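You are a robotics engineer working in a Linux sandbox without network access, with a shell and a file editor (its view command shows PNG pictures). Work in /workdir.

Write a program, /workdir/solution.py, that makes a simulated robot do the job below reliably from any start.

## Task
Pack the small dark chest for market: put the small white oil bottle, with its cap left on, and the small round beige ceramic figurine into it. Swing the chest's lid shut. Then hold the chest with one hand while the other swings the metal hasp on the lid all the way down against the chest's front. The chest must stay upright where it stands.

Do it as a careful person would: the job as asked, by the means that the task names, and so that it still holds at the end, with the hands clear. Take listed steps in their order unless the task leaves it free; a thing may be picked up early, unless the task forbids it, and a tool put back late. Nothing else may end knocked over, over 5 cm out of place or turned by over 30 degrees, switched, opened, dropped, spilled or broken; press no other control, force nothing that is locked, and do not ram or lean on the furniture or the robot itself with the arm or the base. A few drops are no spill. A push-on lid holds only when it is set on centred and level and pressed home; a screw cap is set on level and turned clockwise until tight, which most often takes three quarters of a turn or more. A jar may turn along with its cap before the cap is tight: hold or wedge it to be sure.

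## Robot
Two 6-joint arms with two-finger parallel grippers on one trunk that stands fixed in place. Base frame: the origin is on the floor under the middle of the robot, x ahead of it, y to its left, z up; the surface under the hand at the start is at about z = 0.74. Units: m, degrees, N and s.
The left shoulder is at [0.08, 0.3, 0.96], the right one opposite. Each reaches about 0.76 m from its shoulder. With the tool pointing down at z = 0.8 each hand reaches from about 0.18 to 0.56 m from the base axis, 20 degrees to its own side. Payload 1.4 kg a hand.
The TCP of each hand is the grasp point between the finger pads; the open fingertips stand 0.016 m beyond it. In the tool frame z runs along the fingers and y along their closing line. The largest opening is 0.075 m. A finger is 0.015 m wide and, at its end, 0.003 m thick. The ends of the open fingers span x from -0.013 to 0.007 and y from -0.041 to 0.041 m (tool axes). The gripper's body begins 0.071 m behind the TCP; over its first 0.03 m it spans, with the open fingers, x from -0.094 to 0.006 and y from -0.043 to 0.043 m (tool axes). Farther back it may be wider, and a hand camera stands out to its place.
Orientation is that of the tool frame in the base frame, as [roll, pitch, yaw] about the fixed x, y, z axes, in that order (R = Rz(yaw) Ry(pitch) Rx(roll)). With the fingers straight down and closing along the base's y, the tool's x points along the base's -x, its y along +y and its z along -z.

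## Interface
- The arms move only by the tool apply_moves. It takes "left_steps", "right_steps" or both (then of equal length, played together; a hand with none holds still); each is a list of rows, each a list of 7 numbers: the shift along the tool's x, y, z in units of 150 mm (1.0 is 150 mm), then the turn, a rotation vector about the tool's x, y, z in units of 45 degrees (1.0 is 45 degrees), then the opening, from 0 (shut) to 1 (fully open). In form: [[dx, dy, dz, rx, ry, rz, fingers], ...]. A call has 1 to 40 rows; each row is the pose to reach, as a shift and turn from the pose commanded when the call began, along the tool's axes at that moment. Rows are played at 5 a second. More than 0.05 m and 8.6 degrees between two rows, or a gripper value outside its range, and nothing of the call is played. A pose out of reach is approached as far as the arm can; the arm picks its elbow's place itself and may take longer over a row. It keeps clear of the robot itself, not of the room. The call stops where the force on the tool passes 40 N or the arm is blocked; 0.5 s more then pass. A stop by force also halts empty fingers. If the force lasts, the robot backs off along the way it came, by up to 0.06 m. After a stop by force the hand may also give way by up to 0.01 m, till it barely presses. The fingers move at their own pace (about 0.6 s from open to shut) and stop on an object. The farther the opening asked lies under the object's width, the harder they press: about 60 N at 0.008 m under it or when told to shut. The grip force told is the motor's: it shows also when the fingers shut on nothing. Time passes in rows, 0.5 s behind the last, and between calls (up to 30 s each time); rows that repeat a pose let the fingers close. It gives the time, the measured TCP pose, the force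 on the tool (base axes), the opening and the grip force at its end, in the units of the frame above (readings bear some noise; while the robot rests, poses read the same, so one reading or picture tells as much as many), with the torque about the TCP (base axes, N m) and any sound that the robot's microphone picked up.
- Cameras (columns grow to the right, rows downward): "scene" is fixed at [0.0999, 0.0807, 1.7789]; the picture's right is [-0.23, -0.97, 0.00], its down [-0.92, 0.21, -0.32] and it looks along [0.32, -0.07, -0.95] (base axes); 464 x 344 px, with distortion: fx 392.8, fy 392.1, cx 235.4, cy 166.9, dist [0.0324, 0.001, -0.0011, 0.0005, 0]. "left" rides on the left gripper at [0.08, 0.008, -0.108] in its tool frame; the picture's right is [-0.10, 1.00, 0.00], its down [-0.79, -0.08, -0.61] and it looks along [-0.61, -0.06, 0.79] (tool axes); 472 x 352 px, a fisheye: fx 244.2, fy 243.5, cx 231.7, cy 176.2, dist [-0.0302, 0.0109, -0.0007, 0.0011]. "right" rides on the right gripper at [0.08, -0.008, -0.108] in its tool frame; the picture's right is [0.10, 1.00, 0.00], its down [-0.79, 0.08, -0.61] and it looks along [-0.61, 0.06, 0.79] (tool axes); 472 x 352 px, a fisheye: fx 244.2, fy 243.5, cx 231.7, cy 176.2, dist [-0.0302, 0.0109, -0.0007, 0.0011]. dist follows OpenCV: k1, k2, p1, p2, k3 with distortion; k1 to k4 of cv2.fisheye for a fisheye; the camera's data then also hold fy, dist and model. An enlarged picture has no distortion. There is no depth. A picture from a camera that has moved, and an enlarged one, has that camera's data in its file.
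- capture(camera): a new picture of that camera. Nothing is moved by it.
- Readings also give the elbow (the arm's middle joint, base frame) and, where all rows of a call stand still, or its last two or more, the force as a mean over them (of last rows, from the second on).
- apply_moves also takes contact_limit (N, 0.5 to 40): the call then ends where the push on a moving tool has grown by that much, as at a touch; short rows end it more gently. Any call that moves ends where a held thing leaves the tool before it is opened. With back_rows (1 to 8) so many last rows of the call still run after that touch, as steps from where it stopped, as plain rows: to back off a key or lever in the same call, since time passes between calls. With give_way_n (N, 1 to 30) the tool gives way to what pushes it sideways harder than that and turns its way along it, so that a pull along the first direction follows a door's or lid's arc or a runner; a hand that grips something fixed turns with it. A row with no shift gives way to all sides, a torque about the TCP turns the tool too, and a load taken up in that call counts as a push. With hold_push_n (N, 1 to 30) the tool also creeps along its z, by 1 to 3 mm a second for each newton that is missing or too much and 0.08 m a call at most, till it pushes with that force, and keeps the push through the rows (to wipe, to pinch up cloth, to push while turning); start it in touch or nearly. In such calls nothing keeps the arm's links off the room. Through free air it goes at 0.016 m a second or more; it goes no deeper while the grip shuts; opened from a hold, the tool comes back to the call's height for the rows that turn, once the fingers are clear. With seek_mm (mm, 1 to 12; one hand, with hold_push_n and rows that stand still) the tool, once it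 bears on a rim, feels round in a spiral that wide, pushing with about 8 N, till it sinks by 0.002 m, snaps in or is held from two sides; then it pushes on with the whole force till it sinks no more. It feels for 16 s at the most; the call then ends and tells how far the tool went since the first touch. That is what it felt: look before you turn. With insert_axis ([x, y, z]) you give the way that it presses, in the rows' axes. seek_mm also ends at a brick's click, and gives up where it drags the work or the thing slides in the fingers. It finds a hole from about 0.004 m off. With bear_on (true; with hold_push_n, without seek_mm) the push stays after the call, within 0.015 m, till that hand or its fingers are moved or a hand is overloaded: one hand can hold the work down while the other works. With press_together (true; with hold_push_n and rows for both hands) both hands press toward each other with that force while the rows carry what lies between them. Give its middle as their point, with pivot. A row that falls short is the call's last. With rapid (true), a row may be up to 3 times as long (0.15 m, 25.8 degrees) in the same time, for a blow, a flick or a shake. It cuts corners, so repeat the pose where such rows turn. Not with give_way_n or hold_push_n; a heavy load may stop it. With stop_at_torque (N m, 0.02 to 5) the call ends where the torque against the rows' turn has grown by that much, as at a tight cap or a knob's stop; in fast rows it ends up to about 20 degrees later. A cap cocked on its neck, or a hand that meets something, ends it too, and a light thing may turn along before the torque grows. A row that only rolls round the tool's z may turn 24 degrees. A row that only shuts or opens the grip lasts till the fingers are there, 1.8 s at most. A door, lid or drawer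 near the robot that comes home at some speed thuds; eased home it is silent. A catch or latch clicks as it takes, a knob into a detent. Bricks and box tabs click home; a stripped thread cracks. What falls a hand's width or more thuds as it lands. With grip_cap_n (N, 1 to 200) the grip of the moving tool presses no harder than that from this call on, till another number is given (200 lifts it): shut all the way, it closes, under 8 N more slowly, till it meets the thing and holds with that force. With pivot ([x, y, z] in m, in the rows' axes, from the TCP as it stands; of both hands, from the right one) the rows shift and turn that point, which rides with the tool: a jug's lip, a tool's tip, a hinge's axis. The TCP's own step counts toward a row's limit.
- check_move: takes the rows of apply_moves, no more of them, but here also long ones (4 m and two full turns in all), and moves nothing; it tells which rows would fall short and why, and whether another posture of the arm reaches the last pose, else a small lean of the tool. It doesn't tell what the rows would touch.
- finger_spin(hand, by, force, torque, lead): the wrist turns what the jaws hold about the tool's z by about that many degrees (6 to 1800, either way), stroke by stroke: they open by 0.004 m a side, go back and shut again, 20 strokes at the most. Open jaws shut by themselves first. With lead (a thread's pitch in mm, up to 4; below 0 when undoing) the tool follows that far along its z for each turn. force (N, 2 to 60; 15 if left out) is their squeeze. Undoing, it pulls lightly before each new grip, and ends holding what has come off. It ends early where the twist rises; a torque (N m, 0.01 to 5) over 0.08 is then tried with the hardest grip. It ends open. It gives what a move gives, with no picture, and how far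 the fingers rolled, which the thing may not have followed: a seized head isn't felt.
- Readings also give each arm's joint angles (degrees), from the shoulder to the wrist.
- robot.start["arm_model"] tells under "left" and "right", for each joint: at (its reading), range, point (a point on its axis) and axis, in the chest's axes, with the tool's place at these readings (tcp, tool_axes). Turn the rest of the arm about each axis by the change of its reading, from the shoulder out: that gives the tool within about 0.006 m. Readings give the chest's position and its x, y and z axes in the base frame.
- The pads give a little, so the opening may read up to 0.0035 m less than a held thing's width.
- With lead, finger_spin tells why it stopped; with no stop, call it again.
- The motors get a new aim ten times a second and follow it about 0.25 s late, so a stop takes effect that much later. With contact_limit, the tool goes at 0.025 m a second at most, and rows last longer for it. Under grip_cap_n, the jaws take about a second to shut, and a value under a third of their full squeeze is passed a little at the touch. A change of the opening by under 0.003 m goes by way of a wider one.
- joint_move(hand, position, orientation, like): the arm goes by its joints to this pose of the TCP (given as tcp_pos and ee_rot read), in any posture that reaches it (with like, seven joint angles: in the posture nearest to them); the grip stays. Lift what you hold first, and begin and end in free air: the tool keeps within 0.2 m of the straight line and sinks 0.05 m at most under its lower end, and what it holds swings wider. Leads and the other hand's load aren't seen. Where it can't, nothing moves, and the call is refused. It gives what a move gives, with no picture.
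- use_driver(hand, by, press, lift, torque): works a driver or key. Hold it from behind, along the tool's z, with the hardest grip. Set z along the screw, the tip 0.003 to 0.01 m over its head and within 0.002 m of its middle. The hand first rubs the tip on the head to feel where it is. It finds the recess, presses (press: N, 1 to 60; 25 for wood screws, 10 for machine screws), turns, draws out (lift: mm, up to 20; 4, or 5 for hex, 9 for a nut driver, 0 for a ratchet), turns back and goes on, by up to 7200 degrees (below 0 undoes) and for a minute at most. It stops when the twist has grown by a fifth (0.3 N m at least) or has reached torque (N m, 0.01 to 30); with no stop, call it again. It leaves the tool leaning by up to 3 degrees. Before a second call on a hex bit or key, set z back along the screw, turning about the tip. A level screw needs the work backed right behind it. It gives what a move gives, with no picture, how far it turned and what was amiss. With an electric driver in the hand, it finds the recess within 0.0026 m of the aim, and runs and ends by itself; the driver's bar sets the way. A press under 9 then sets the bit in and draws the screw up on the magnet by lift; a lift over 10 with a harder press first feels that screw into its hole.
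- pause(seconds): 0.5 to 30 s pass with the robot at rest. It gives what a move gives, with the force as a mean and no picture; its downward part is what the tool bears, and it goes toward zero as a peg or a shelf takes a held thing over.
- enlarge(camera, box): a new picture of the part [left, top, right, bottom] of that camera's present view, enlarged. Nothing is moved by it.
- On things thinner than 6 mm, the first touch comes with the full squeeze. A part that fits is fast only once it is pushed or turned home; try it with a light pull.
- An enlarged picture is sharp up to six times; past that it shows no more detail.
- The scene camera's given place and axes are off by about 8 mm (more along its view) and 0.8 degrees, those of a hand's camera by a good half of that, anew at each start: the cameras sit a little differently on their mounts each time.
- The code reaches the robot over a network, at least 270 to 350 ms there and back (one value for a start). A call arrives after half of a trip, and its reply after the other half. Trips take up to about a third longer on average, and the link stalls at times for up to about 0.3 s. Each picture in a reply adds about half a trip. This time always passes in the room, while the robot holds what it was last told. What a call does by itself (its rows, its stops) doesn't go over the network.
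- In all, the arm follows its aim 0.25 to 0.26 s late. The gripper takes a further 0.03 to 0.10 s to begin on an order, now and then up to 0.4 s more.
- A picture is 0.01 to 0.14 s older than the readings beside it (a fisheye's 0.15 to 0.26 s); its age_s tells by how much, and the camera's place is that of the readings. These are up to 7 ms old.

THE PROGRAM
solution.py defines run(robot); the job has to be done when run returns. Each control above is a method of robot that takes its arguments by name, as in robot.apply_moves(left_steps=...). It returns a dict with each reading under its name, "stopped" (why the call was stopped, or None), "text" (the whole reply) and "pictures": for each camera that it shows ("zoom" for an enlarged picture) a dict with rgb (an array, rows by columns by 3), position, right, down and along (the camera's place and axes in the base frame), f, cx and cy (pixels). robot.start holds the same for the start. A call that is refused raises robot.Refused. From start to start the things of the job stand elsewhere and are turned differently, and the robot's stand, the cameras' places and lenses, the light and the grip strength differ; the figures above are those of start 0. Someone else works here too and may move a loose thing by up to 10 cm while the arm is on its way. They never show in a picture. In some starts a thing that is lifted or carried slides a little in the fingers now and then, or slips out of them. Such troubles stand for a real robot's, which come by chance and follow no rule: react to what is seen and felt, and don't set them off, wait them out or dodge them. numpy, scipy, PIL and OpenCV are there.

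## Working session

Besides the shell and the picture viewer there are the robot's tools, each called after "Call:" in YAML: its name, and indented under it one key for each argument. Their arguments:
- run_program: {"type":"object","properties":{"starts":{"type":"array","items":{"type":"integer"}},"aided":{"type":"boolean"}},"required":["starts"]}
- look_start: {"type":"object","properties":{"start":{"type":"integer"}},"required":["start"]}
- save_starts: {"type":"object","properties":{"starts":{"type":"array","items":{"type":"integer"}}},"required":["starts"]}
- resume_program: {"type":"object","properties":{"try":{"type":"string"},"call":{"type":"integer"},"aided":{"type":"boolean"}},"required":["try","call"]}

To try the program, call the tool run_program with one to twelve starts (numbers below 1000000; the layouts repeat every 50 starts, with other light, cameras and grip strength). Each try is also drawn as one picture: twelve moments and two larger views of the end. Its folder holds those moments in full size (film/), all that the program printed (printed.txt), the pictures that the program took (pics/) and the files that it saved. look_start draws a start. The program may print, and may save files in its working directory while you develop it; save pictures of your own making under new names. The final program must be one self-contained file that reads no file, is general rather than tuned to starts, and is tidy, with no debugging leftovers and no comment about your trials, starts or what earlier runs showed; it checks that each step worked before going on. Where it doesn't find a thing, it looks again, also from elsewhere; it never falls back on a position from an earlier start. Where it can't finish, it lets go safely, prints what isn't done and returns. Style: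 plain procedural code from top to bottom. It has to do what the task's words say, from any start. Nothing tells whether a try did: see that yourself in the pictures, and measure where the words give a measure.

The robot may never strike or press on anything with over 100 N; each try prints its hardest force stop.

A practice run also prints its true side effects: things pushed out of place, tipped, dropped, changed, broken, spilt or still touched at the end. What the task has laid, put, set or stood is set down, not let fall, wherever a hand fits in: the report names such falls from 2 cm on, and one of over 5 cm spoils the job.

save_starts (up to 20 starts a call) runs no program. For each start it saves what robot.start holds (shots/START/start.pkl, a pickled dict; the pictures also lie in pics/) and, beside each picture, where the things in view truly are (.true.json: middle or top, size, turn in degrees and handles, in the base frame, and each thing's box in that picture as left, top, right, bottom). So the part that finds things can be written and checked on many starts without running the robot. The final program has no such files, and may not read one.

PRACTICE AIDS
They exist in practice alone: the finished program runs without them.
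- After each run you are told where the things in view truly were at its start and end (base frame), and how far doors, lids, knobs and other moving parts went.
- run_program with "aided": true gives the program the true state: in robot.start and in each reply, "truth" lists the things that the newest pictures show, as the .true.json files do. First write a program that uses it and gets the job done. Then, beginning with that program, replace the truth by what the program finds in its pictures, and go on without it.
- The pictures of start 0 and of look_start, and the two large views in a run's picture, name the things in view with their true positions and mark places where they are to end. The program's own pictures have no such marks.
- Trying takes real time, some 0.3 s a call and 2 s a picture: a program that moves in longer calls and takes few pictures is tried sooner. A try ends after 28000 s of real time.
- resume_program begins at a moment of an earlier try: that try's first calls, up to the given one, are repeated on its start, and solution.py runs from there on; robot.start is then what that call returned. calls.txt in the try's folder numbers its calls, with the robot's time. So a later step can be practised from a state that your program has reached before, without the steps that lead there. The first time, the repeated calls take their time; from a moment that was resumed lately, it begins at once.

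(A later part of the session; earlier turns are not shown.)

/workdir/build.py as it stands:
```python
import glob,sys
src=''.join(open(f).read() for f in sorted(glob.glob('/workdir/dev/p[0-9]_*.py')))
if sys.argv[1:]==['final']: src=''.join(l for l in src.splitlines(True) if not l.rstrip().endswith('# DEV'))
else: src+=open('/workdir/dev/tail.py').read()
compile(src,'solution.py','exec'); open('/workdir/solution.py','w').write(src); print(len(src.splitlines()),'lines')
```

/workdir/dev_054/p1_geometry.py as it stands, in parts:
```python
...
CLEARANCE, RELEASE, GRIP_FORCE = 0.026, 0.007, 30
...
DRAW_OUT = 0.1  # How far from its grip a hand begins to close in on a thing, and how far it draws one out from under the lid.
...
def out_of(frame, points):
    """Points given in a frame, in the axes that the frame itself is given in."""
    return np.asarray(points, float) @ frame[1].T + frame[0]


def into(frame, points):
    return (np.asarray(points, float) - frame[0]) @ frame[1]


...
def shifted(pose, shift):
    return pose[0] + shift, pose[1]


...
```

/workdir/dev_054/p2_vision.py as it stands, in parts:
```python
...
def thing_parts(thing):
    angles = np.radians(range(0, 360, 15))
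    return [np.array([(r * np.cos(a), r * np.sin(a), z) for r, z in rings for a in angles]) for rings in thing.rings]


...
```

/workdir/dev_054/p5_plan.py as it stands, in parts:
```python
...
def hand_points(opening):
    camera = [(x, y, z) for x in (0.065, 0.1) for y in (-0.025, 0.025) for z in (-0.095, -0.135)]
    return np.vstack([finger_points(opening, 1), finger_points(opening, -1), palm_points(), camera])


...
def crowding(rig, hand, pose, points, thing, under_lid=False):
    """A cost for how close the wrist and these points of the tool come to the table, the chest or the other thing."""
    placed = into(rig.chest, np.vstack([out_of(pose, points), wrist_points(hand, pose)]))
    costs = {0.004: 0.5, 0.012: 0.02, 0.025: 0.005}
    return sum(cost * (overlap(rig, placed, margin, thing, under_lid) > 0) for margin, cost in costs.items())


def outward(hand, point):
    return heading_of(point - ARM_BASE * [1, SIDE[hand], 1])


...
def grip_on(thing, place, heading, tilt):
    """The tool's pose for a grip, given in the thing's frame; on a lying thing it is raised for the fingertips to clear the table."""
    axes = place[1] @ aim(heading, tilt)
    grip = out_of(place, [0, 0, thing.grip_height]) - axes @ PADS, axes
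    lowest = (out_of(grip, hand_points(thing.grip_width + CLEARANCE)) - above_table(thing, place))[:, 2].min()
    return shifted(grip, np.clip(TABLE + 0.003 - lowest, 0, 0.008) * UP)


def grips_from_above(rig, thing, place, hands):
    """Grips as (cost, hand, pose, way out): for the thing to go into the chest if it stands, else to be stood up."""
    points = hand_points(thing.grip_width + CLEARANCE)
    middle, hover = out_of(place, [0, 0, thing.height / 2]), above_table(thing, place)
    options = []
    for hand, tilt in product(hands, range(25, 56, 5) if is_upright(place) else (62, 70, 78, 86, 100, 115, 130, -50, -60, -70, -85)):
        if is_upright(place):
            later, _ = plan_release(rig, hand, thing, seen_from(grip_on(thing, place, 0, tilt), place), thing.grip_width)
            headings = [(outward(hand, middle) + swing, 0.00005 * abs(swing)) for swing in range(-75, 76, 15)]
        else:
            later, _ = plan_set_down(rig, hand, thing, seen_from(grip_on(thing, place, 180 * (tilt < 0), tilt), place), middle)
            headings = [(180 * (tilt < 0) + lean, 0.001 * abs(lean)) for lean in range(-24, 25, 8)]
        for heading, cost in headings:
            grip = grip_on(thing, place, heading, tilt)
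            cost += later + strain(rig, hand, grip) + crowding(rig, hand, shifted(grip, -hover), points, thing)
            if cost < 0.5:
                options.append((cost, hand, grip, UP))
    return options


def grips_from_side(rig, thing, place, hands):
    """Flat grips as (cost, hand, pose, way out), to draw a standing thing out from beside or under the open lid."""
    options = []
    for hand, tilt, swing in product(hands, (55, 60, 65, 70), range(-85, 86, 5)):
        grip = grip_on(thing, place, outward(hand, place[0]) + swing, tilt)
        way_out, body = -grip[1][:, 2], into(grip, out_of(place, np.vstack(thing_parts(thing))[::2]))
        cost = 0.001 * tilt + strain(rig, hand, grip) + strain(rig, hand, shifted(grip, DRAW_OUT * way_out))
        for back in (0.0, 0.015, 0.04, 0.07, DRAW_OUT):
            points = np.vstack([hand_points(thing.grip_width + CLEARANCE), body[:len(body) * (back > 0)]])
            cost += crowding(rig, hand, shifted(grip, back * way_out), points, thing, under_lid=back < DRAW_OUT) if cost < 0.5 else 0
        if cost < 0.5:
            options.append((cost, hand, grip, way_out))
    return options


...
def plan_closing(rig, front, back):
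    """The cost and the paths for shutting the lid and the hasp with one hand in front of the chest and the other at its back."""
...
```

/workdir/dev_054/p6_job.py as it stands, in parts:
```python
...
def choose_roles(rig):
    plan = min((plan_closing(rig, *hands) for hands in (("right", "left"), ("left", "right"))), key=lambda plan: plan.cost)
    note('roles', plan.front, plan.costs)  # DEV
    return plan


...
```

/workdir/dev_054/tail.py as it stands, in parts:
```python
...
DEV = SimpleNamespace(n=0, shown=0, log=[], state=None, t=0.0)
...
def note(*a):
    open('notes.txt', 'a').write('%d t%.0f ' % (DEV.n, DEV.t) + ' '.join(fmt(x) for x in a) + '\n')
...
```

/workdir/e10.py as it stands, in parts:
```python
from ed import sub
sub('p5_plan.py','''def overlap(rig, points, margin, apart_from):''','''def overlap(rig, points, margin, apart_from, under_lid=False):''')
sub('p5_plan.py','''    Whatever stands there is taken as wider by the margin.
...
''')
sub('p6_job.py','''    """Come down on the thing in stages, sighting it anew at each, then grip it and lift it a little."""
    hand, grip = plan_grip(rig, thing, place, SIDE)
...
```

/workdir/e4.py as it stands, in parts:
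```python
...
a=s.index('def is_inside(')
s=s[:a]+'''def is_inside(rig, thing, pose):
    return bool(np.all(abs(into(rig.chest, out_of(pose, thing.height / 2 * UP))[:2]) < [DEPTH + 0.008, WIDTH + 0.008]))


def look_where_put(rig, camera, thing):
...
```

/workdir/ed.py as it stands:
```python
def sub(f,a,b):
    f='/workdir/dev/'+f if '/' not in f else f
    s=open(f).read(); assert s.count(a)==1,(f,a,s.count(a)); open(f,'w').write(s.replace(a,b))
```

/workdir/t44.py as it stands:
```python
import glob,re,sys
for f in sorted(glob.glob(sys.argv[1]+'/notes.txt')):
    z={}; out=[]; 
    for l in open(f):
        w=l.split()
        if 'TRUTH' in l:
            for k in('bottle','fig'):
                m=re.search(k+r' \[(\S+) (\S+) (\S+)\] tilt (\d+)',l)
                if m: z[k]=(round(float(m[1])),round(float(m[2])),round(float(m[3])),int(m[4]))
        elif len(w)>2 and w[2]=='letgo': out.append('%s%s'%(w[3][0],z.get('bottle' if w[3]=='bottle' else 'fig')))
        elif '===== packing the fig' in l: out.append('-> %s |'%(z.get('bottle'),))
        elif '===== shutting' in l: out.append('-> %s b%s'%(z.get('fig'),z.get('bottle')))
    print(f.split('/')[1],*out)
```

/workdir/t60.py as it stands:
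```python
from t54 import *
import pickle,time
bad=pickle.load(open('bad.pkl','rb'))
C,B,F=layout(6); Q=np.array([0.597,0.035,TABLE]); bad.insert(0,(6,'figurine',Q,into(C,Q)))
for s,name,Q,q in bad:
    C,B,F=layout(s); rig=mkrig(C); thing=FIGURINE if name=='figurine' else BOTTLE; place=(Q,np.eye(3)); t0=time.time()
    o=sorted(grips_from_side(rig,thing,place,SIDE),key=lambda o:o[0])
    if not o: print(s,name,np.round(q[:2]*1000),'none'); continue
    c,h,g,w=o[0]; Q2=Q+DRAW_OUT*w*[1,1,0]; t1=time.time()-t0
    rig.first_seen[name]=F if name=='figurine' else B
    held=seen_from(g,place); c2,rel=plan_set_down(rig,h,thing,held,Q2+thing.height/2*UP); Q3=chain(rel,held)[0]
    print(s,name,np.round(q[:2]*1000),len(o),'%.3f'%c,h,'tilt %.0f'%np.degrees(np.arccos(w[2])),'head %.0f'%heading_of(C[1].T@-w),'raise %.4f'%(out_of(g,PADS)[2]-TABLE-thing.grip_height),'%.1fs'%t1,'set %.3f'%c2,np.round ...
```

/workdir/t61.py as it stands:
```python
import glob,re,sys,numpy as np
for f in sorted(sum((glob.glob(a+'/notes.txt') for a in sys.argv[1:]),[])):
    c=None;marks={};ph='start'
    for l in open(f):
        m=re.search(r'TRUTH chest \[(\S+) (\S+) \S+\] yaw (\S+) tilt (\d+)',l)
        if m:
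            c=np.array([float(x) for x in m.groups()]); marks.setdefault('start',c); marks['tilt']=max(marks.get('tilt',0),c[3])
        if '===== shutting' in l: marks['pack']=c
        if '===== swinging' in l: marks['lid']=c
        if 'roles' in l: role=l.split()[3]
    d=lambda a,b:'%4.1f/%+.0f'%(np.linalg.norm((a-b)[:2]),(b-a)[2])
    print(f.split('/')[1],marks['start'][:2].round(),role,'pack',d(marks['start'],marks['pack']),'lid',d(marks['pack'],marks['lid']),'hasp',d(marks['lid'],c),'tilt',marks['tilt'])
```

```bash
cd /workdir; cat > e11.py <<'E'
from ed import sub
sub('p5_plan.py','''    options = []
    for hand, tilt, swing in product(hands, (55, 60, 65, 70), range(-85, 86, 5)):
        grip = grip_on(thing, place, outward(hand, place[0]) + swing, tilt)
        way_out, body = -grip[1][:, 2], into(grip, out_of(place, np.vstack(thing_parts(thing))[::2]))
''','''    points, body = hand_points(thing.grip_width + CLEARANCE), out_of(place, np.vstack(thing_parts(thing))[::2])
    options = []
    for hand, tilt, swing in product(hands, (55, 60, 65, 70), range(-85, 86, 5)):
        grip = grip_on(thing, place, outward(hand, place[0]) + swing, tilt)
        way_out, loaded = -grip[1][:, 2], np.vstack([points, into(grip, body)])
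''')
sub('p5_plan.py','''            points = np.vstack([hand_points(thing.grip_width + CLEARANCE), body[:len(body) * (back > 0)]])
            cost += crowding(rig, hand, shifted(grip, back * way_out), points, thing, under_lid=back < DRAW_OUT) if cost < 0.5 else 0
''','''            if cost < 0.5:
                cost += crowding(rig, hand, shifted(grip, back * way_out), loaded if back else points, thing, under_lid=back < DRAW_OUT)
''')
sub('p6_job.py','''    plan = min((plan_closing(rig, *hands) for hands in (("right", "left"), ("left", "right"))), key=lambda plan: plan.cost)
    note('roles', plan.front, plan.costs)  # DEV
    return plan
''','''    """The easier of the two ways to share the closing of the chest between the hands."""
    plan = min((plan_closing(rig, *hands) for hands in (("right", "left"), ("left", "right"))), key=lambda plan: plan.cost)  # DEV
    note('roles', plan.front, plan.costs)  # DEV
    return plan  # DEV
    return min((plan_closing(rig, *hands) for hands in (("right", "left"), ("left", "right"))), key=lambda plan: plan.cost)
''')
E
python3 e11.py && python3 build.py && sed -i 's/for s,name,Q,q in bad:/for s,name,Q,q in bad[:4]:/' t60.py && python3 t60.py; ls dev
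```

```text
1498 lines
6 figurine [119. 109.] 8 0.085 left tilt 70 head -39 raise 0.0076 0.9s set 0.001 [ 47. 168.   0.] head 9 then 38
5 figurine [86. 85.] 10 0.117 left tilt 60 head -72 raise 0.0000 1.3s set 0.000 [ 60. 168.   0.] head -10 then 54
5 figurine [87. 71.] none
5 figurine [89. 76.] 1 0.135 left tilt 70 head -78 raise 0.0076 1.2s set 0.000 [ 70. 168.   0.] head -10 then 50
base.py
inject.py
old_p1.py
old_p2.py
p1_geometry.py
p2_vision.py
p3_arms.py
p4_look.py
p5_plan.py
p6_job.py
tail.py
x1.py
x2.py
x3.py
x4.py
x5.py
x6.py
```

Call:
run_program:
  starts: [506,505,536,531,509,517,510,512,527,528,532,538]
  aided: true

```text
start 506: the program ran to its end; ended at 338 s after 141 calls; force stops 0; side effects: none; picture: runs/057_start506/film.png
truly, at the start (base frame, m): cream hen figurine middle [0.628, 0.117, 0.777], turned -89.0 degrees; small dark chest middle [0.431, 0.038, 0.807], turned -132.0 degrees; small oil bottle middle [0.384, -0.086, 0.781], turned -135.0 degrees; chest lid middle [0.493, -0.019, 0.922], turned to 100.0 degrees (shut 0.0, open 100.0); chest hasp middle [0.509, -0.034, 1.0], turned to 120.0 degrees (shut 0.0, open 120.0); marker pen middle [0.453, -0.296, 0.749], turned -127.0 degrees; lid middle [0.384, -0.086, 0.818], turned -135.0 degrees; opened carton front flap middle [0.569, -0.545, 0.985], turned to -0.0 degrees (shut 0.0, open 150.0); opened carton left flap middle [0.636, -0.521, 0.989], turned to -0.0 degrees (shut 0.0, open 150.0); opened fondant carton middle [0.643, -0.612, 0.863], turned -132.0 degrees; top wax paper sheet middle [0.227, -0.641, 0.741]
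truly, at the end (base frame, m): small dark chest middle [0.428, 0.042, 0.807], turned -133.0 degrees; chest lid middle [0.432, 0.038, 0.896], turned to -0.0 degrees (shut 0.0, open 100.0); chest hasp middle [0.391, 0.075, 0.854], turned to -0.0 degrees (shut 0.0, open 120.0); top wax paper sheet middle [0.227, -0.641, 0.741]; middle wax paper sheet middle [0.225, -0.642, 0.741]; bottom wax paper sheet middle [0.223, -0.643, 0.74]; yellow-ended wooden block middle [0.21, -0.807, 0.797], turned -180.0 degrees; kitchen scale middle [-0.067, -0.548, 0.749], turned -135.0 degrees; opened carton front flap middle [0.569, -0.545, 0.985], turned to -0.0 degrees (shut 0.0, open 150.0); plain wooden block middle [0.202, -0.82, 0.759], turned 178.0 degrees; marker pen middle [0.453, -0.296, 0.749], turned -127.0 degrees; opened carton right flap middle [0.6, -0.66, 0.989], turned to -0.0 degrees (shut 0.0, open 150.0); opened carton left flap middle [0.636, -0.521, 0.989], turned to -0.0 degrees (shut 0.0, open 150.0)
truly, parts that move: chest lid turns from 0 (shut) to 100 (open) degrees: 100 at the start, -0 to 100 on the way, -0 at the end; chest hasp turns from 0 (shut) to 120 (open) degrees: 120 at the start, -0 to 120 on the way, -0 at the end; opened carton front flap turns from 0 (shut) to 150 (open) degrees: -0 at the start, -0 to -0 on the way, -0 at the end; opened carton left flap turns from 0 (shut) to 150 (open) degrees: -0 at the start, -0 to -0 on the way, -0 at the end; opened carton right flap turns from 0 (shut) to 150 (open) degrees: -0 at the start, -0 to -0 on the way, -0 at the end
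Done.

start 505: the program ran to its end; ended at 351 s after 148 calls; force stops 0; side effects: none; picture: runs/057_start505/film.png
truly, at the start (base frame, m): cream hen figurine middle [0.52, 0.105, 0.777], turned 90.0 degrees; small dark chest middle [0.489, -0.015, 0.807], turned -97.0 degrees; small oil bottle middle [0.453, -0.17, 0.781], turned -90.0 degrees; chest lid middle [0.573, -0.026, 0.922], turned to 100.0 degrees (shut 0.0, open 100.0); chest hasp middle [0.594, -0.029, 1.0], turned to 120.0 degrees (shut 0.0, open 120.0); lid middle [0.453, -0.17, 0.818], turned -90.0 degrees; wire bow middle [0.598, 0.3, 0.75], turned -90.0 degrees; marker pen middle [0.651, -0.27, 0.749], turned -82.0 degrees; top wax paper sheet middle [0.664, -0.593, 0.741]; middle wax paper sheet middle [0.663, -0.595, 0.741]; bottom wax paper sheet middle [0.662, -0.597, 0.74]; second fondant slice middle [0.4, 0.735, 0.784], turned -90.0 degrees; front end fondant slice middle [0.36, 0.735, 0.784], turned -90.0 degrees; third fondant slice middle [0.44, 0.735, 0.784], turned -90.0 degrees
truly, at the end (base frame, m): small dark chest middle [0.489, -0.015, 0.807], turned -98.0 degrees; chest lid middle [0.494, -0.016, 0.896], turned to -0.0 degrees (shut 0.0, open 100.0); chest hasp middle [0.439, -0.009, 0.854], turned to -0.0 degrees (shut 0.0, open 120.0); kitchen scale middle [0.39, -0.735, 0.749], turned -90.0 degrees; green plastic board middle [0.44, 0.735, 0.746], turned -90.0 degrees
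truly, parts that move: chest lid turns from 0 (shut) to 100 (open) degrees: 100 at the start, -0 to 100 on the way, -0 at the end; chest hasp turns from 0 (shut) to 120 (open) degrees: 120 at the start, -0 to 120 on the way, -0 at the end; opened carton front flap turns from 0 (shut) to 150 (open) degrees: -0 at the start, -0 to -0 on the way, -0 at the end; opened carton left flap turns from 0 (shut) to 150 (open) degrees: -0 at the start, -0 to -0 on the way, -0 at the end; taped carton front flap turns from 0 (shut) to 150 (open) degrees: -0 at the start, -0 to -0 on the way, -0 at the end; opened carton right flap turns from 0 (shut) to 150 (open) degrees: -0 at the start, -0 to -0 on the way, -0 at the end; opened carton torn flap turns from 0 (shut) to 150 (open) degrees: -0 at the start, -0 to -0 on the way, -0 at the end
packing the figurine: the figurine is no longer where it was seen
Done.

start 536: the program ran to its end; ended at 325 s after 134 calls; force stops 0; side effects: none; picture: runs/057_start536/film.png
truly, at the start (base frame, m): cream hen figurine middle [0.469, 0.29, 0.777], turned -166.0 degrees; small dark chest middle [0.38, 0.133, 0.807], turned -80.0 degrees; small oil bottle middle [0.382, -0.073, 0.781], turned -90.0 degrees; chest lid middle [0.463, 0.147, 0.922], turned to 100.0 degrees (shut 0.0, open 100.0); chest hasp middle [0.484, 0.151, 1.0], turned to 120.0 degrees (shut 0.0, open 120.0); wire bow middle [0.598, 0.3, 0.75], turned -90.0 degrees; lid middle [0.382, -0.073, 0.818], turned -90.0 degrees; marker pen middle [0.58, -0.173, 0.749], turned -82.0 degrees; top wax paper sheet middle [0.664, -0.593, 0.741]; middle wax paper sheet middle [0.663, -0.595, 0.741]; bottom wax paper sheet middle [0.662, -0.597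, 0.74]; second fondant slice middle [0.4, 0.735, 0.784], turned -90.0 degrees; front end fondant slice middle [0.36, 0.735, 0.784], turned -90.0 degrees; third fondant slice middle [0.44, 0.735, 0.784], turned -90.0 degrees
truly, at the end (base frame, m): small dark chest middle [0.377, 0.136, 0.807], turned -81.0 degrees; chest lid middle [0.383, 0.137, 0.896], turned to -0.0 degrees (shut 0.0, open 100.0); chest hasp middle [0.328, 0.128, 0.854], turned to -0.0 degrees (shut 0.0, open 120.0); front end fondant slice middle [0.36, 0.735, 0.784], turned -90.0 degrees; second fondant slice middle [0.4, 0.735, 0.784], turned -90.0 degrees; third fondant slice middle [0.44, 0.735, 0.784], turned -90.0 degrees; kitchen scale middle [0.39, -0.735, 0.749], turned -90.0 degrees; green plastic board middle [0.44, 0.735, 0.746], turned -90.0 degrees; rear end fondant slice middle [0.48, 0.735, 0.784], turned -90.0 degrees
truly, parts that move: chest lid turns from 0 (shut) to 100 (open) degrees: 100 at the start, -0 to 100 on the way, -0 at the end; chest hasp turns from 0 (shut) to 120 (open) degrees: 120 at the start, -0 to 120 on the way, -0 at the end; taped carton front flap turns from 0 (shut) to 150 (open) degrees: -0 at the start, -0 to -0 on the way, -0 at the end
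Done.

start 531: the program ran to its end; ended at 354 s after 153 calls; force stops 0; side effects: none; picture: runs/057_start531/film.png
truly, at the start (base frame, m): cream hen figurine middle [0.439, 0.163, 0.777], turned -111.0 degrees; small dark chest middle [0.572, 0.05, 0.807], turned -90.0 degrees; small oil bottle middle [0.538, -0.12, 0.781], turned -90.0 degrees; chest lid middle [0.656, 0.05, 0.922], turned to 100.0 degrees (shut 0.0, open 100.0); chest hasp middle [0.678, 0.05, 1.0], turned to 120.0 degrees (shut 0.0, open 120.0); lid middle [0.538, -0.12, 0.818], turned -90.0 degrees; wire bow middle [0.698, 0.35, 0.75], turned -90.0 degrees; marker pen middle [0.736, -0.22, 0.749], turned -82.0 degrees; kitchen scale middle [0.49, -0.685, 0.749], turned -90.0 degrees
truly, at the end (base frame, m): small dark chest middle [0.57, 0.049, 0.807], turned -89.0 degrees; chest lid middle [0.576, 0.049, 0.896], turned to -0.0 degrees (shut 0.0, open 100.0); chest hasp middle [0.52, 0.049, 0.854], turned to -0.0 degrees (shut 0.0, open 120.0); kitchen scale middle [0.49, -0.685, 0.749], turned -90.0 degrees
truly, parts that move: chest lid turns from 0 (shut) to 100 (open) degrees: 100 at the start, -0 to 100 on the way, -0 at the end; chest hasp turns from 0 (shut) to 120 (open) degrees: 120 at the start, -0 to 120 on the way, -0 at the end; kitchen scale tare button slides from 0 (shut) to 2 (open) mm: -0 at the start, -0 to -0 on the way, -0 at the end; opened carton front flap turns from 0 (shut) to 150 (open) degrees: -0 at the start, -0 to -0 on the way, -0 at the end; opened carton left flap turns from 0 (shut) to 150 (open) degrees: -0 at the start, -0 to -0 on the way, -0 at the end; taped carton front flap turns from 0 (shut) to 150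 (open) degrees: -0 at the start, -0 to -0 on the way, -0 at the end; taped carton right flap turns from 0 (shut) to 150 (open) degrees: -0 at the start, -0 to -0 on the way, -0 at the end; taped carton left flap turns from 0 (shut) to 150 (open) degrees: -0 at the start, -0 to -0 on the way, -0 at the end
packing the figurine: the figurine is no longer where it was seen
Done.

start 509: the program ran to its end; ended at 326 s after 136 calls; force stops 0; side effects: none; picture: runs/057_start509/film.png
truly, at the start (base frame, m): cream hen figurine middle [0.456, 0.239, 0.777], turned -89.0 degrees; small dark chest middle [0.473, 0.006, 0.807], turned -101.0 degrees; small oil bottle middle [0.463, -0.12, 0.781], turned -90.0 degrees; chest lid middle [0.556, -0.01, 0.922], turned to 100.0 degrees (shut 0.0, open 100.0); chest hasp middle [0.577, -0.015, 1.0], turned to 120.0 degrees (shut 0.0, open 120.0); lid middle [0.463, -0.12, 0.818], turned -90.0 degrees; wire bow middle [0.598, 0.35, 0.75], turned -90.0 degrees; marker pen middle [0.661, -0.22, 0.749], turned -82.0 degrees; top wax paper sheet middle [0.664, -0.543, 0.741]; middle wax paper sheet middle [0.663, -0.545, 0.741]; bottom wax paper sheet middle [0.662, -0.547, 0.74]; kitchen scale middle [0.39, -0.685, 0.749], turned -90.0 degrees
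truly, at the end (base frame, m): small dark chest middle [0.471, 0.006, 0.807], turned -102.0 degrees; chest lid middle [0.477, 0.005, 0.896], turned to -0.0 degrees (shut 0.0, open 100.0); chest hasp middle [0.423, 0.017, 0.854], turned to -0.0 degrees (shut 0.0, open 120.0); kitchen scale middle [0.39, -0.685, 0.749], turned -90.0 degrees; kitchen scale tare button middle [0.314, -0.74, 0.759], slid to -0.0 (shut 0.0, open 0.002); wire bow middle [0.598, 0.35, 0.75], turned -90.0 degrees
truly, parts that move: chest lid turns from 0 (shut) to 100 (open) degrees: 100 at the start, -0 to 100 on the way, -0 at the end; chest hasp turns from 0 (shut) to 120 (open) degrees: 120 at the start, -0 to 120 on the way, -0 at the end; kitchen scale tare button slides from 0 (shut) to 2 (open) mm: -0 at the start, -0 to -0 on the way, -0 at the end; opened carton front flap turns from 0 (shut) to 150 (open) degrees: -0 at the start, -0 to -0 on the way, -0 at the end; opened carton left flap turns from 0 (shut) to 150 (open) degrees: -0 at the start, -0 to -0 on the way, -0 at the end; opened carton right flap turns from 0 (shut) to 150 (open) degrees: -0 at the start, -0 to -0 on the way, -0 at the end
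Done.

start 517: the program ran to its end; ended at 324 s after 142 calls; force stops 0; side effects: none; picture: runs/057_start517/film.png
truly, at the start (base frame, m): cream hen figurine middle [0.513, 0.224, 0.777], turned 96.0 degrees; small dark chest middle [0.51, 0.026, 0.807], turned -98.0 degrees; small oil bottle middle [0.529, -0.12, 0.781], turned -90.0 degrees; chest lid middle [0.594, 0.014, 0.922], turned to 100.0 degrees (shut 0.0, open 100.0); chest hasp middle [0.615, 0.011, 1.0], turned to 120.0 degrees (shut 0.0, open 120.0); lid middle [0.529, -0.12, 0.818], turned -90.0 degrees; wire bow middle [0.648, 0.35, 0.75], turned -90.0 degrees; marker pen middle [0.727, -0.22, 0.749], turned -82.0 degrees; kitchen scale middle [0.44, -0.685, 0.749], turned -90.0 degrees; top wax paper sheet middle [0.714, -0.543, 0.741]; middle wax paper sheet middle [0.713, -0.545, 0.741]; bottom wax paper sheet middle [0.712, -0.547, 0.74]
truly, at the end (base frame, m): small dark chest middle [0.507, 0.024, 0.807], turned -97.0 degrees; chest lid middle [0.513, 0.023, 0.896], turned to -0.0 degrees (shut 0.0, open 100.0); chest hasp middle [0.458, 0.03, 0.854], turned to -0.0 degrees (shut 0.0, open 120.0); kitchen scale tare button middle [0.364, -0.74, 0.759], slid to -0.0 (shut 0.0, open 0.002); kitchen scale middle [0.44, -0.685, 0.749], turned -90.0 degrees
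truly, parts that move: chest lid turns from 0 (shut) to 100 (open) degrees: 100 at the start, -0 to 100 on the way, -0 at the end; chest hasp turns from 0 (shut) to 120 (open) degrees: 120 at the start, -0 to 120 on the way, -0 at the end; opened carton front flap turns from 0 (shut) to 150 (open) degrees: -0 at the start, -0 to -0 on the way, -0 at the end; opened carton left flap turns from 0 (shut) to 150 (open) degrees: -0 at the start, -0 to -0 on the way, -0 at the end; opened carton right flap turns from 0 (shut) to 150 (open) degrees: -0 at the start, -0 to -0 on the way, -0 at the end; kitchen scale tare button slides from 0 (shut) to 2 (open) mm: -0 at the start, -0 to -0 on the way, -0 at the end
Done.

start 510: the program ran to its end; ended at 315 s after 138 calls; force stops 0; side effects: none; picture: runs/057_start510/film.png
truly, at the start (base frame, m): cream hen figurine middle [0.394, 0.194, 0.777], turned -7.0 degrees; small dark chest middle [0.505, 0.045, 0.807], turned -78.0 degrees; small oil bottle middle [0.482, -0.083, 0.781], turned -90.0 degrees; chest lid middle [0.588, 0.062, 0.922], turned to 100.0 degrees (shut 0.0, open 100.0); chest hasp middle [0.609, 0.066, 1.0], turned to 120.0 degrees (shut 0.0, open 120.0); lid middle [0.482, -0.083, 0.818], turned -90.0 degrees; wire bow middle [0.698, 0.25, 0.75], turned -90.0 degrees; marker pen middle [0.68, -0.183, 0.749], turned -82.0 degrees; front end fondant slice middle [0.46, 0.685, 0.784], turned -90.0 degrees; second fondant slice middle [0.5, 0.685, 0.784], turned -90.0 degrees; third fondant slice middle [0.54, 0.685, 0.784], turned -90.0 degrees; green plastic board middle [0.54, 0.685, 0.746], turned -90.0 degrees; rear end fondant slice middle [0.58, 0.685, 0.784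], turned -90.0 degrees
truly, at the end (base frame, m): small dark chest middle [0.503, 0.04, 0.807], turned -78.0 degrees; chest lid middle [0.509, 0.041, 0.896], turned to -0.0 degrees (shut 0.0, open 100.0); chest hasp middle [0.455, 0.03, 0.854], turned to -0.0 degrees (shut 0.0, open 120.0); front end fondant slice middle [0.46, 0.685, 0.784], turned -90.0 degrees; second fondant slice middle [0.5, 0.685, 0.784], turned -90.0 degrees; kitchen scale middle [0.49, -0.785, 0.749], turned -90.0 degrees; third fondant slice middle [0.54, 0.685, 0.784], turned -90.0 degrees; green plastic board middle [0.54, 0.685, 0.746], turned -90.0 degrees
truly, parts that move: chest lid turns from 0 (shut) to 100 (open) degrees: 100 at the start, -0 to 100 on the way, -0 at the end; chest hasp turns from 0 (shut) to 120 (open) degrees: 120 at the start, -0 to 120 on the way, -0 at the end; taped carton front flap turns from 0 (shut) to 150 (open) degrees: -0 at the start, -0 to -0 on the way, -0 at the end
Done.

start 512: the program ran to its end; ended at 310 s after 136 calls; force stops 0; side effects: none; picture: runs/057_start512/film.png
truly, at the start (base frame, m): cream hen figurine middle [0.499, 0.188, 0.777], turned 166.0 degrees; small dark chest middle [0.516, -0.09, 0.807], turned -90.0 degrees; small oil bottle middle [0.482, -0.26, 0.781], turned -90.0 degrees; chest lid middle [0.6, -0.09, 0.922], turned to 100.0 degrees (shut 0.0, open 100.0); chest hasp middle [0.622, -0.09, 1.0], turned to 120.0 degrees (shut 0.0, open 120.0); lid middle [0.482, -0.26, 0.818], turned -90.0 degrees; wire bow middle [0.698, 0.25, 0.75], turned -90.0 degrees; marker pen middle [0.68, -0.36, 0.749], turned -82.0 degrees; front end fondant slice middle [0.46, 0.685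, 0.784], turned -90.0 degrees; second fondant slice middle [0.5, 0.685, 0.784], turned -90.0 degrees; third fondant slice middle [0.54, 0.685, 0.784], turned -90.0 degrees; green plastic board middle [0.54, 0.685, 0.746], turned -90.0 degrees; rear end fondant slice middle [0.58, 0.685, 0.784], turned -90.0 degrees
truly, at the end (base frame, m): small dark chest middle [0.514, -0.09, 0.807], turned -91.0 degrees; chest lid middle [0.52, -0.091, 0.896], turned to -0.0 degrees (shut 0.0, open 100.0); chest hasp middle [0.465, -0.089, 0.854], turned to -0.0 degrees (shut 0.0, open 120.0); front end fondant slice middle [0.46, 0.685, 0.784], turned -90.0 degrees; second fondant slice middle [0.5, 0.685, 0.784], turned -90.0 degrees; third fondant slice middle [0.54, 0.685, 0.784], turned -90.0 degrees; green plastic board middle [0.54, 0.685, 0.746], turned -90.0 degrees; kitchen scale middle [0.49, -0.785, 0.749], turned -90.0 degrees
truly, parts that move: chest lid turns from 0 (shut) to 100 (open) degrees: 100 at the start, -0 to 100 on the way, -0 at the end; chest hasp turns from 0 (shut) to 120 (open) degrees: 120 at the start, -0 to 120 on the way, -0 at the end; opened carton front flap turns from 0 (shut) to 150 (open) degrees: -0 at the start, -0 to -0 on the way, -0 at the end; opened carton left flap turns from 0 (shut) to 150 (open) degrees: -0 at the start, -0 to -0 on the way, -0 at the end; opened carton right flap turns from 0 (shut) to 150 (open) degrees: -0 at the start, -0 to -0 on the way, -0 at the end
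Done.

start 527: the program ran to its end; ended at 323 s after 139 calls; force stops 0; side effects: none; picture: runs/057_start527/film.png
truly, at the start (base frame, m): cream hen figurine middle [0.426, 0.216, 0.777], turned 95.0 degrees; small dark chest middle [0.431, 0.023, 0.807], turned -86.0 degrees; small oil bottle middle [0.432, -0.181, 0.781], turned -90.0 degrees; chest lid middle [0.515, 0.029, 0.922], turned to 100.0 degrees (shut 0.0, open 100.0); chest hasp middle [0.537, 0.031, 1.0], turned to 120.0 degrees (shut 0.0, open 120.0); lid middle [0.432, -0.181, 0.818], turned -90.0 degrees; wire bow middle [0.648, 0.25, 0.75], turned -90.0 degrees; marker pen middle [0.63, -0.281, 0.749], turned -82.0 degrees; front end fondant slice middle [0.41, 0.685, 0.784], turned -90.0 degrees; second fondant slice middle [0.45, 0.685, 0.784], turned -90.0 degrees; third fondant slice middle [0.49, 0.685, 0.784], turned -90.0 degrees; rear end fondant slice middle [0.53, 0.685, 0.784], turned -90.0 degrees; green plastic board middle [0.49, 0.685, 0.746], turned -90.0 degrees
truly, at the end (base frame, m): small dark chest middle [0.43, 0.022, 0.807], turned -86.0 degrees; chest lid middle [0.436, 0.023, 0.896], turned to -0.0 degrees (shut 0.0, open 100.0); chest hasp middle [0.381, 0.018, 0.854], turned to -0.0 degrees (shut 0.0, open 120.0); front end fondant slice middle [0.41, 0.685, 0.784], turned -90.0 degrees; second fondant slice middle [0.45, 0.685, 0.784], turned -90.0 degrees; third fondant slice middle [0.49, 0.685, 0.784], turned -90.0 degrees; green plastic board middle [0.49, 0.685, 0.746], turned -90.0 degrees; rear end fondant slice middle [0.53, 0.685, 0.784], turned -90.0 degrees; kitchen scale middle [0.44, -0.785, 0.749], turned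 -90.0 degrees
truly, parts that move: chest lid turns from 0 (shut) to 100 (open) degrees: 100 at the start, -0 to 100 on the way, -0 at the end; chest hasp turns from 0 (shut) to 120 (open) degrees: 120 at the start, -0 to 120 on the way, -0 at the end; taped carton front flap turns from 0 (shut) to 150 (open) degrees: -0 at the start, -0 to -0 on the way, -0 at the end
Done.

start 528: the program ran to its end; ended at 341 s after 142 calls; force stops 0; side effects: none; picture: runs/057_start528/film.png
truly, at the start (base frame, m): cream hen figurine middle [0.334, 0.26, 0.777], turned -52.0 degrees; small dark chest middle [0.416, 0.035, 0.807], turned -90.0 degrees; small oil bottle middle [0.382, -0.135, 0.781], turned -90.0 degrees; chest lid middle [0.5, 0.035, 0.922], turned to 100.0 degrees (shut 0.0, open 100.0); chest hasp middle [0.522, 0.035, 1.0], turned to 120.0 degrees (shut 0.0, open 120.0); lid middle [0.382, -0.135, 0.818], turned -90.0 degrees; wire bow middle [0.598, 0.3, 0.75], turned -90.0 degrees; marker pen middle [0.58, -0.235, 0.749], turned -82.0 degrees; top wax paper sheet middle [0.664, -0.593, 0.741]; middle wax paper sheet middle [0.663, -0.595, 0.741]; bottom wax paper sheet middle [0.662, -0.597, 0.74]; second fondant slice middle [0.4, 0.735, 0.784], turned -90.0 degrees; front end fondant slice middle [0.36, 0.735, 0.784], turned -90.0 degrees; third fondant slice middle [0.44, 0.735, 0.784], turned -90.0 degrees
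truly, at the end (base frame, m): small dark chest middle [0.415, 0.035, 0.807], turned -90.0 degrees; chest lid middle [0.421, 0.035, 0.896], turned to -0.0 degrees (shut 0.0, open 100.0); chest hasp middle [0.366, 0.035, 0.854], turned to -0.0 degrees (shut 0.0, open 120.0); kitchen scale middle [0.39, -0.735, 0.749], turned -90.0 degrees; green plastic board middle [0.44, 0.735, 0.746], turned -90.0 degrees; wire bow middle [0.598, 0.3, 0.75], turned -90.0 degrees
truly, parts that move: chest lid turns from 0 (shut) to 100 (open) degrees: 100 at the start, -0 to 100 on the way, -0 at the end; chest hasp turns from 0 (shut) to 120 (open) degrees: 120 at the start, -0 to 120 on the way, -0 at the end; taped carton front flap turns from 0 (shut) to 150 (open) degrees: -0 at the start, -0 to -0 on the way, -0 at the end; taped carton right flap turns from 0 (shut) to 150 (open) degrees: -0 at the start, -0 to -0 on the way, -0 at the end; opened carton left flap turns from 0 (shut) to 150 (open) degrees: -0 at the start, -0 to -0 on the way, -0 at the end
Done.

start 532: the program ran to its end; ended at 334 s after 143 calls; force stops 0; side effects: none; picture: runs/057_start532/film.png
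truly, at the start (base frame, m): cream hen figurine middle [0.488, 0.272, 0.777], turned -19.0 degrees; small dark chest middle [0.53, 0.056, 0.807], turned -83.0 degrees; small oil bottle middle [0.482, -0.093, 0.781], turned -90.0 degrees; chest lid middle [0.614, 0.067, 0.922], turned to 100.0 degrees (shut 0.0, open 100.0); chest hasp middle [0.635, 0.07, 1.0], turned to 120.0 degrees (shut 0.0, open 120.0); lid middle [0.482, -0.093, 0.818], turned -90.0 degrees; wire bow middle [0.698, 0.3, 0.75], turned -90.0 degrees; marker pen middle [0.68, -0.193, 0.749], turned -82.0 degrees
truly, at the end (base frame, m): small dark chest middle [0.529, 0.055, 0.807], turned -81.0 degrees; chest lid middle [0.534, 0.056, 0.896], turned to -0.0 degrees (shut 0.0, open 100.0); chest hasp middle [0.48, 0.048, 0.854], turned to -0.0 degrees (shut 0.0, open 120.0); front end fondant slice middle [0.46, 0.735, 0.784], turned -90.0 degrees; kitchen scale tare button middle [0.414, -0.79, 0.759], slid to -0.0 (shut 0.0, open 0.002); second fondant slice middle [0.5, 0.735, 0.784], turned -90.0 degrees; kitchen scale middle [0.49, -0.735, 0.749], turned -90.0 degrees; third fondant slice middle [0.54, 0.735, 0.784], turned -90.0 degrees
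truly, parts that move: chest lid turns from 0 (shut) to 100 (open) degrees: 100 at the start, -0 to 100 on the way, -0 at the end; chest hasp turns from 0 (shut) to 120 (open) degrees: 120 at the start, -0 to 120 on the way, -0 at the end; kitchen scale tare button slides from 0 (shut) to 2 (open) mm: -0 at the start, -0 to -0 on the way, -0 at the end; taped carton front flap turns from 0 (shut) to 150 (open) degrees: -0 at the start, -0 to -0 on the way, -0 at the end; taped carton right flap turns from 0 (shut) to 150 (open) degrees: -0 at the start, -0 to -0 on the way, -0 at the end
Done.

start 538: the program ran to its end; ended at 349 s after 138 calls; force stops 0; side effects: none; picture: runs/057_start538/film.png
truly, at the start (base frame, m): cream hen figurine middle [0.442, 0.261, 0.777], turned 85.0 degrees; small dark chest middle [0.468, 0.093, 0.807], turned -88.0 degrees; small oil bottle middle [0.482, -0.084, 0.781], turned -90.0 degrees; chest lid middle [0.552, 0.096, 0.922], turned to 100.0 degrees (shut 0.0, open 100.0); chest hasp middle [0.574, 0.097, 1.0], turned to 120.0 degrees (shut 0.0, open 120.0); lid middle [0.482, -0.084, 0.818], turned -90.0 degrees; wire bow middle [0.698, 0.35, 0.75], turned -90.0 degrees; marker pen middle [0.68, -0.184, 0.749], turned -82.0 degrees; kitchen scale middle [0.49, -0.685, 0.749], turned -90.0 degrees
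truly, at the end (base frame, m): small dark chest middle [0.464, 0.093, 0.807], turned -87.0 degrees; chest lid middle [0.47, 0.093, 0.896], turned to -0.0 degrees (shut 0.0, open 100.0); chest hasp middle [0.415, 0.09, 0.854], turned to -0.0 degrees (shut 0.0, open 120.0); kitchen scale middle [0.49, -0.685, 0.749], turned -90.0 degrees
truly, parts that move: chest lid turns from 0 (shut) to 100 (open) degrees: 100 at the start, -0 to 100 on the way, -0 at the end; chest hasp turns from 0 (shut) to 120 (open) degrees: 120 at the start, -0 to 120 on the way, -0 at the end; kitchen scale tare button slides from 0 (shut) to 2 (open) mm: -0 at the start, -0 to -0 on the way, -0 at the end; taped carton front flap turns from 0 (shut) to 150 (open) degrees: -0 at the start, -0 to -0 on the way, -0 at the end
packing the figurine: the figurine is no longer where it was seen
Done.
```

```bash
cd /workdir; python3 t44.py 'runs/057*'; grep "!!!!!\|STOP" runs/057*/notes.txt | cut -c1-170; python3 t61.py 'runs/057*'
```

```text
057_start505 b(23, -31, 48, 0) -> (22, -31, 48, 0) | f(9, 16, 57, 4) -> (5, 16, 44, 0) b(22, -31, 48, 0)
057_start506 b(17, -32, 61, 1) -> (20, -38, 48, 0) | f(12, 12, 49, 5) -> (7, 11, 44, 0) b(20, -38, 48, 0)
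057_start509 b(18, -32, 56, 1) -> (18, -32, 48, 0) | f(0, 17, 53, 3) -> (5, 15, 44, 0) b(18, -32, 48, 0)
057_start510 b(18, -36, 56, 4) -> (16, -35, 48, 0) | f(6, 16, 58, 4) -> (8, 16, 44, 0) b(16, -35, 48, 0)
057_start512 b(28, -33, 48, 0) -> (28, -33, 48, 0) | f(16, 10, 48, 11) -> (12, 10, 44, 0) b(28, -33, 48, 0)
057_start517 b(16, -31, 61, 1) -> (14, -31, 48, 0) | f(3, 17, 55, 4) -> (-3, 16, 44, 0) b(15, -31, 48, 0)
057_start527 b(18, -32, 60, 1) -> (13, -32, 48, 0) | f(5, 15, 55, 4) -> (9, 16, 44, 0) b(12, -33, 48, 0)
057_start528 b(0, -39, 48, 0) -> (1, -39, 48, 0) | f(4, 15, 51, 3) -> (8, 15, 44, 0) b(1, -39, 48, 0)
057_start531 b(22, -32, 56, 1) -> (22, -31, 48, 0) | f(8, 17, 61, 0) -> (7, 16, 44, 0) b(22, -31, 48, 0)
057_start532 b(17, -32, 63, 1) -> (21, -33, 48, 0) | f(7, 14, 54, 4) -> (13, 14, 44, 0) b(21, -33, 48, 0)
057_start536 b(2, -29, 50, 1) -> (2, -29, 48, 0) | f(8, 20, 54, 5) -> (-8, 22, 44, 0) b(2, -28, 48, 0)
057_start538 b(7, -32, 49, 2) -> (6, -30, 48, 0) | f(0, 20, 57, 4) -> (15, 23, 44, 0) b(6, -29, 48, 0)
runs/057_start505/notes.txt:54 t126 !!!!! packing the figurine the figurine is no longer where it was seen
runs/057_start531/notes.txt:54 t122 !!!!! packing the figurine the figurine is no longer where it was seen
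runs/057_start538/notes.txt:50 t126 !!!!! packing the figurine the figurine is no longer where it was seen
057_start505 [495. -16.] left pack  0.0/+0 lid  1.0/+0 hasp  0.9/-1 tilt 0
057_start506 [436.  34.] left pack  3.0/+0 lid  1.0/+0 hasp  4.9/-1 tilt 0
057_start509 [479.   5.] left pack  1.0/+0 lid  1.0/+0 hasp  1.3/-1 tilt 0
057_start510 [511.  46.] right pack  3.1/-1 lid  1.0/-1 hasp  3.5/+2 tilt 0
057_start512 [522. -90.] left pack  0.0/+0 lid  1.4/+0 hasp  3.1/-1 tilt 0
057_start517 [516.  25.] left pack  2.7/+1 lid  1.4/+0 hasp  2.2/+0 tilt 0
057_start527 [437.  23.] right pack  1.3/+1 lid  1.3/-1 hasp  1.4/+0 tilt 0
057_start528 [422.  35.] right pack  0.0/+0 lid  1.0/+0 hasp  1.4/+0 tilt 0
057_start531 [578.  50.] right pack  1.4/+0 lid  1.0/+0 hasp  1.3/+1 tilt 0
057_start532 [536.  57.] right pack  1.4/+0 lid  1.4/+0 hasp  1.4/+2 tilt 0
057_start536 [386. 134.] right pack  2.1/-1 lid  0.9/-1 hasp  2.0/+1 tilt 0
057_start538 [474.  93.] right pack  3.1/+1 lid  1.4/+0 hasp  2.0/+0 tilt 0
```

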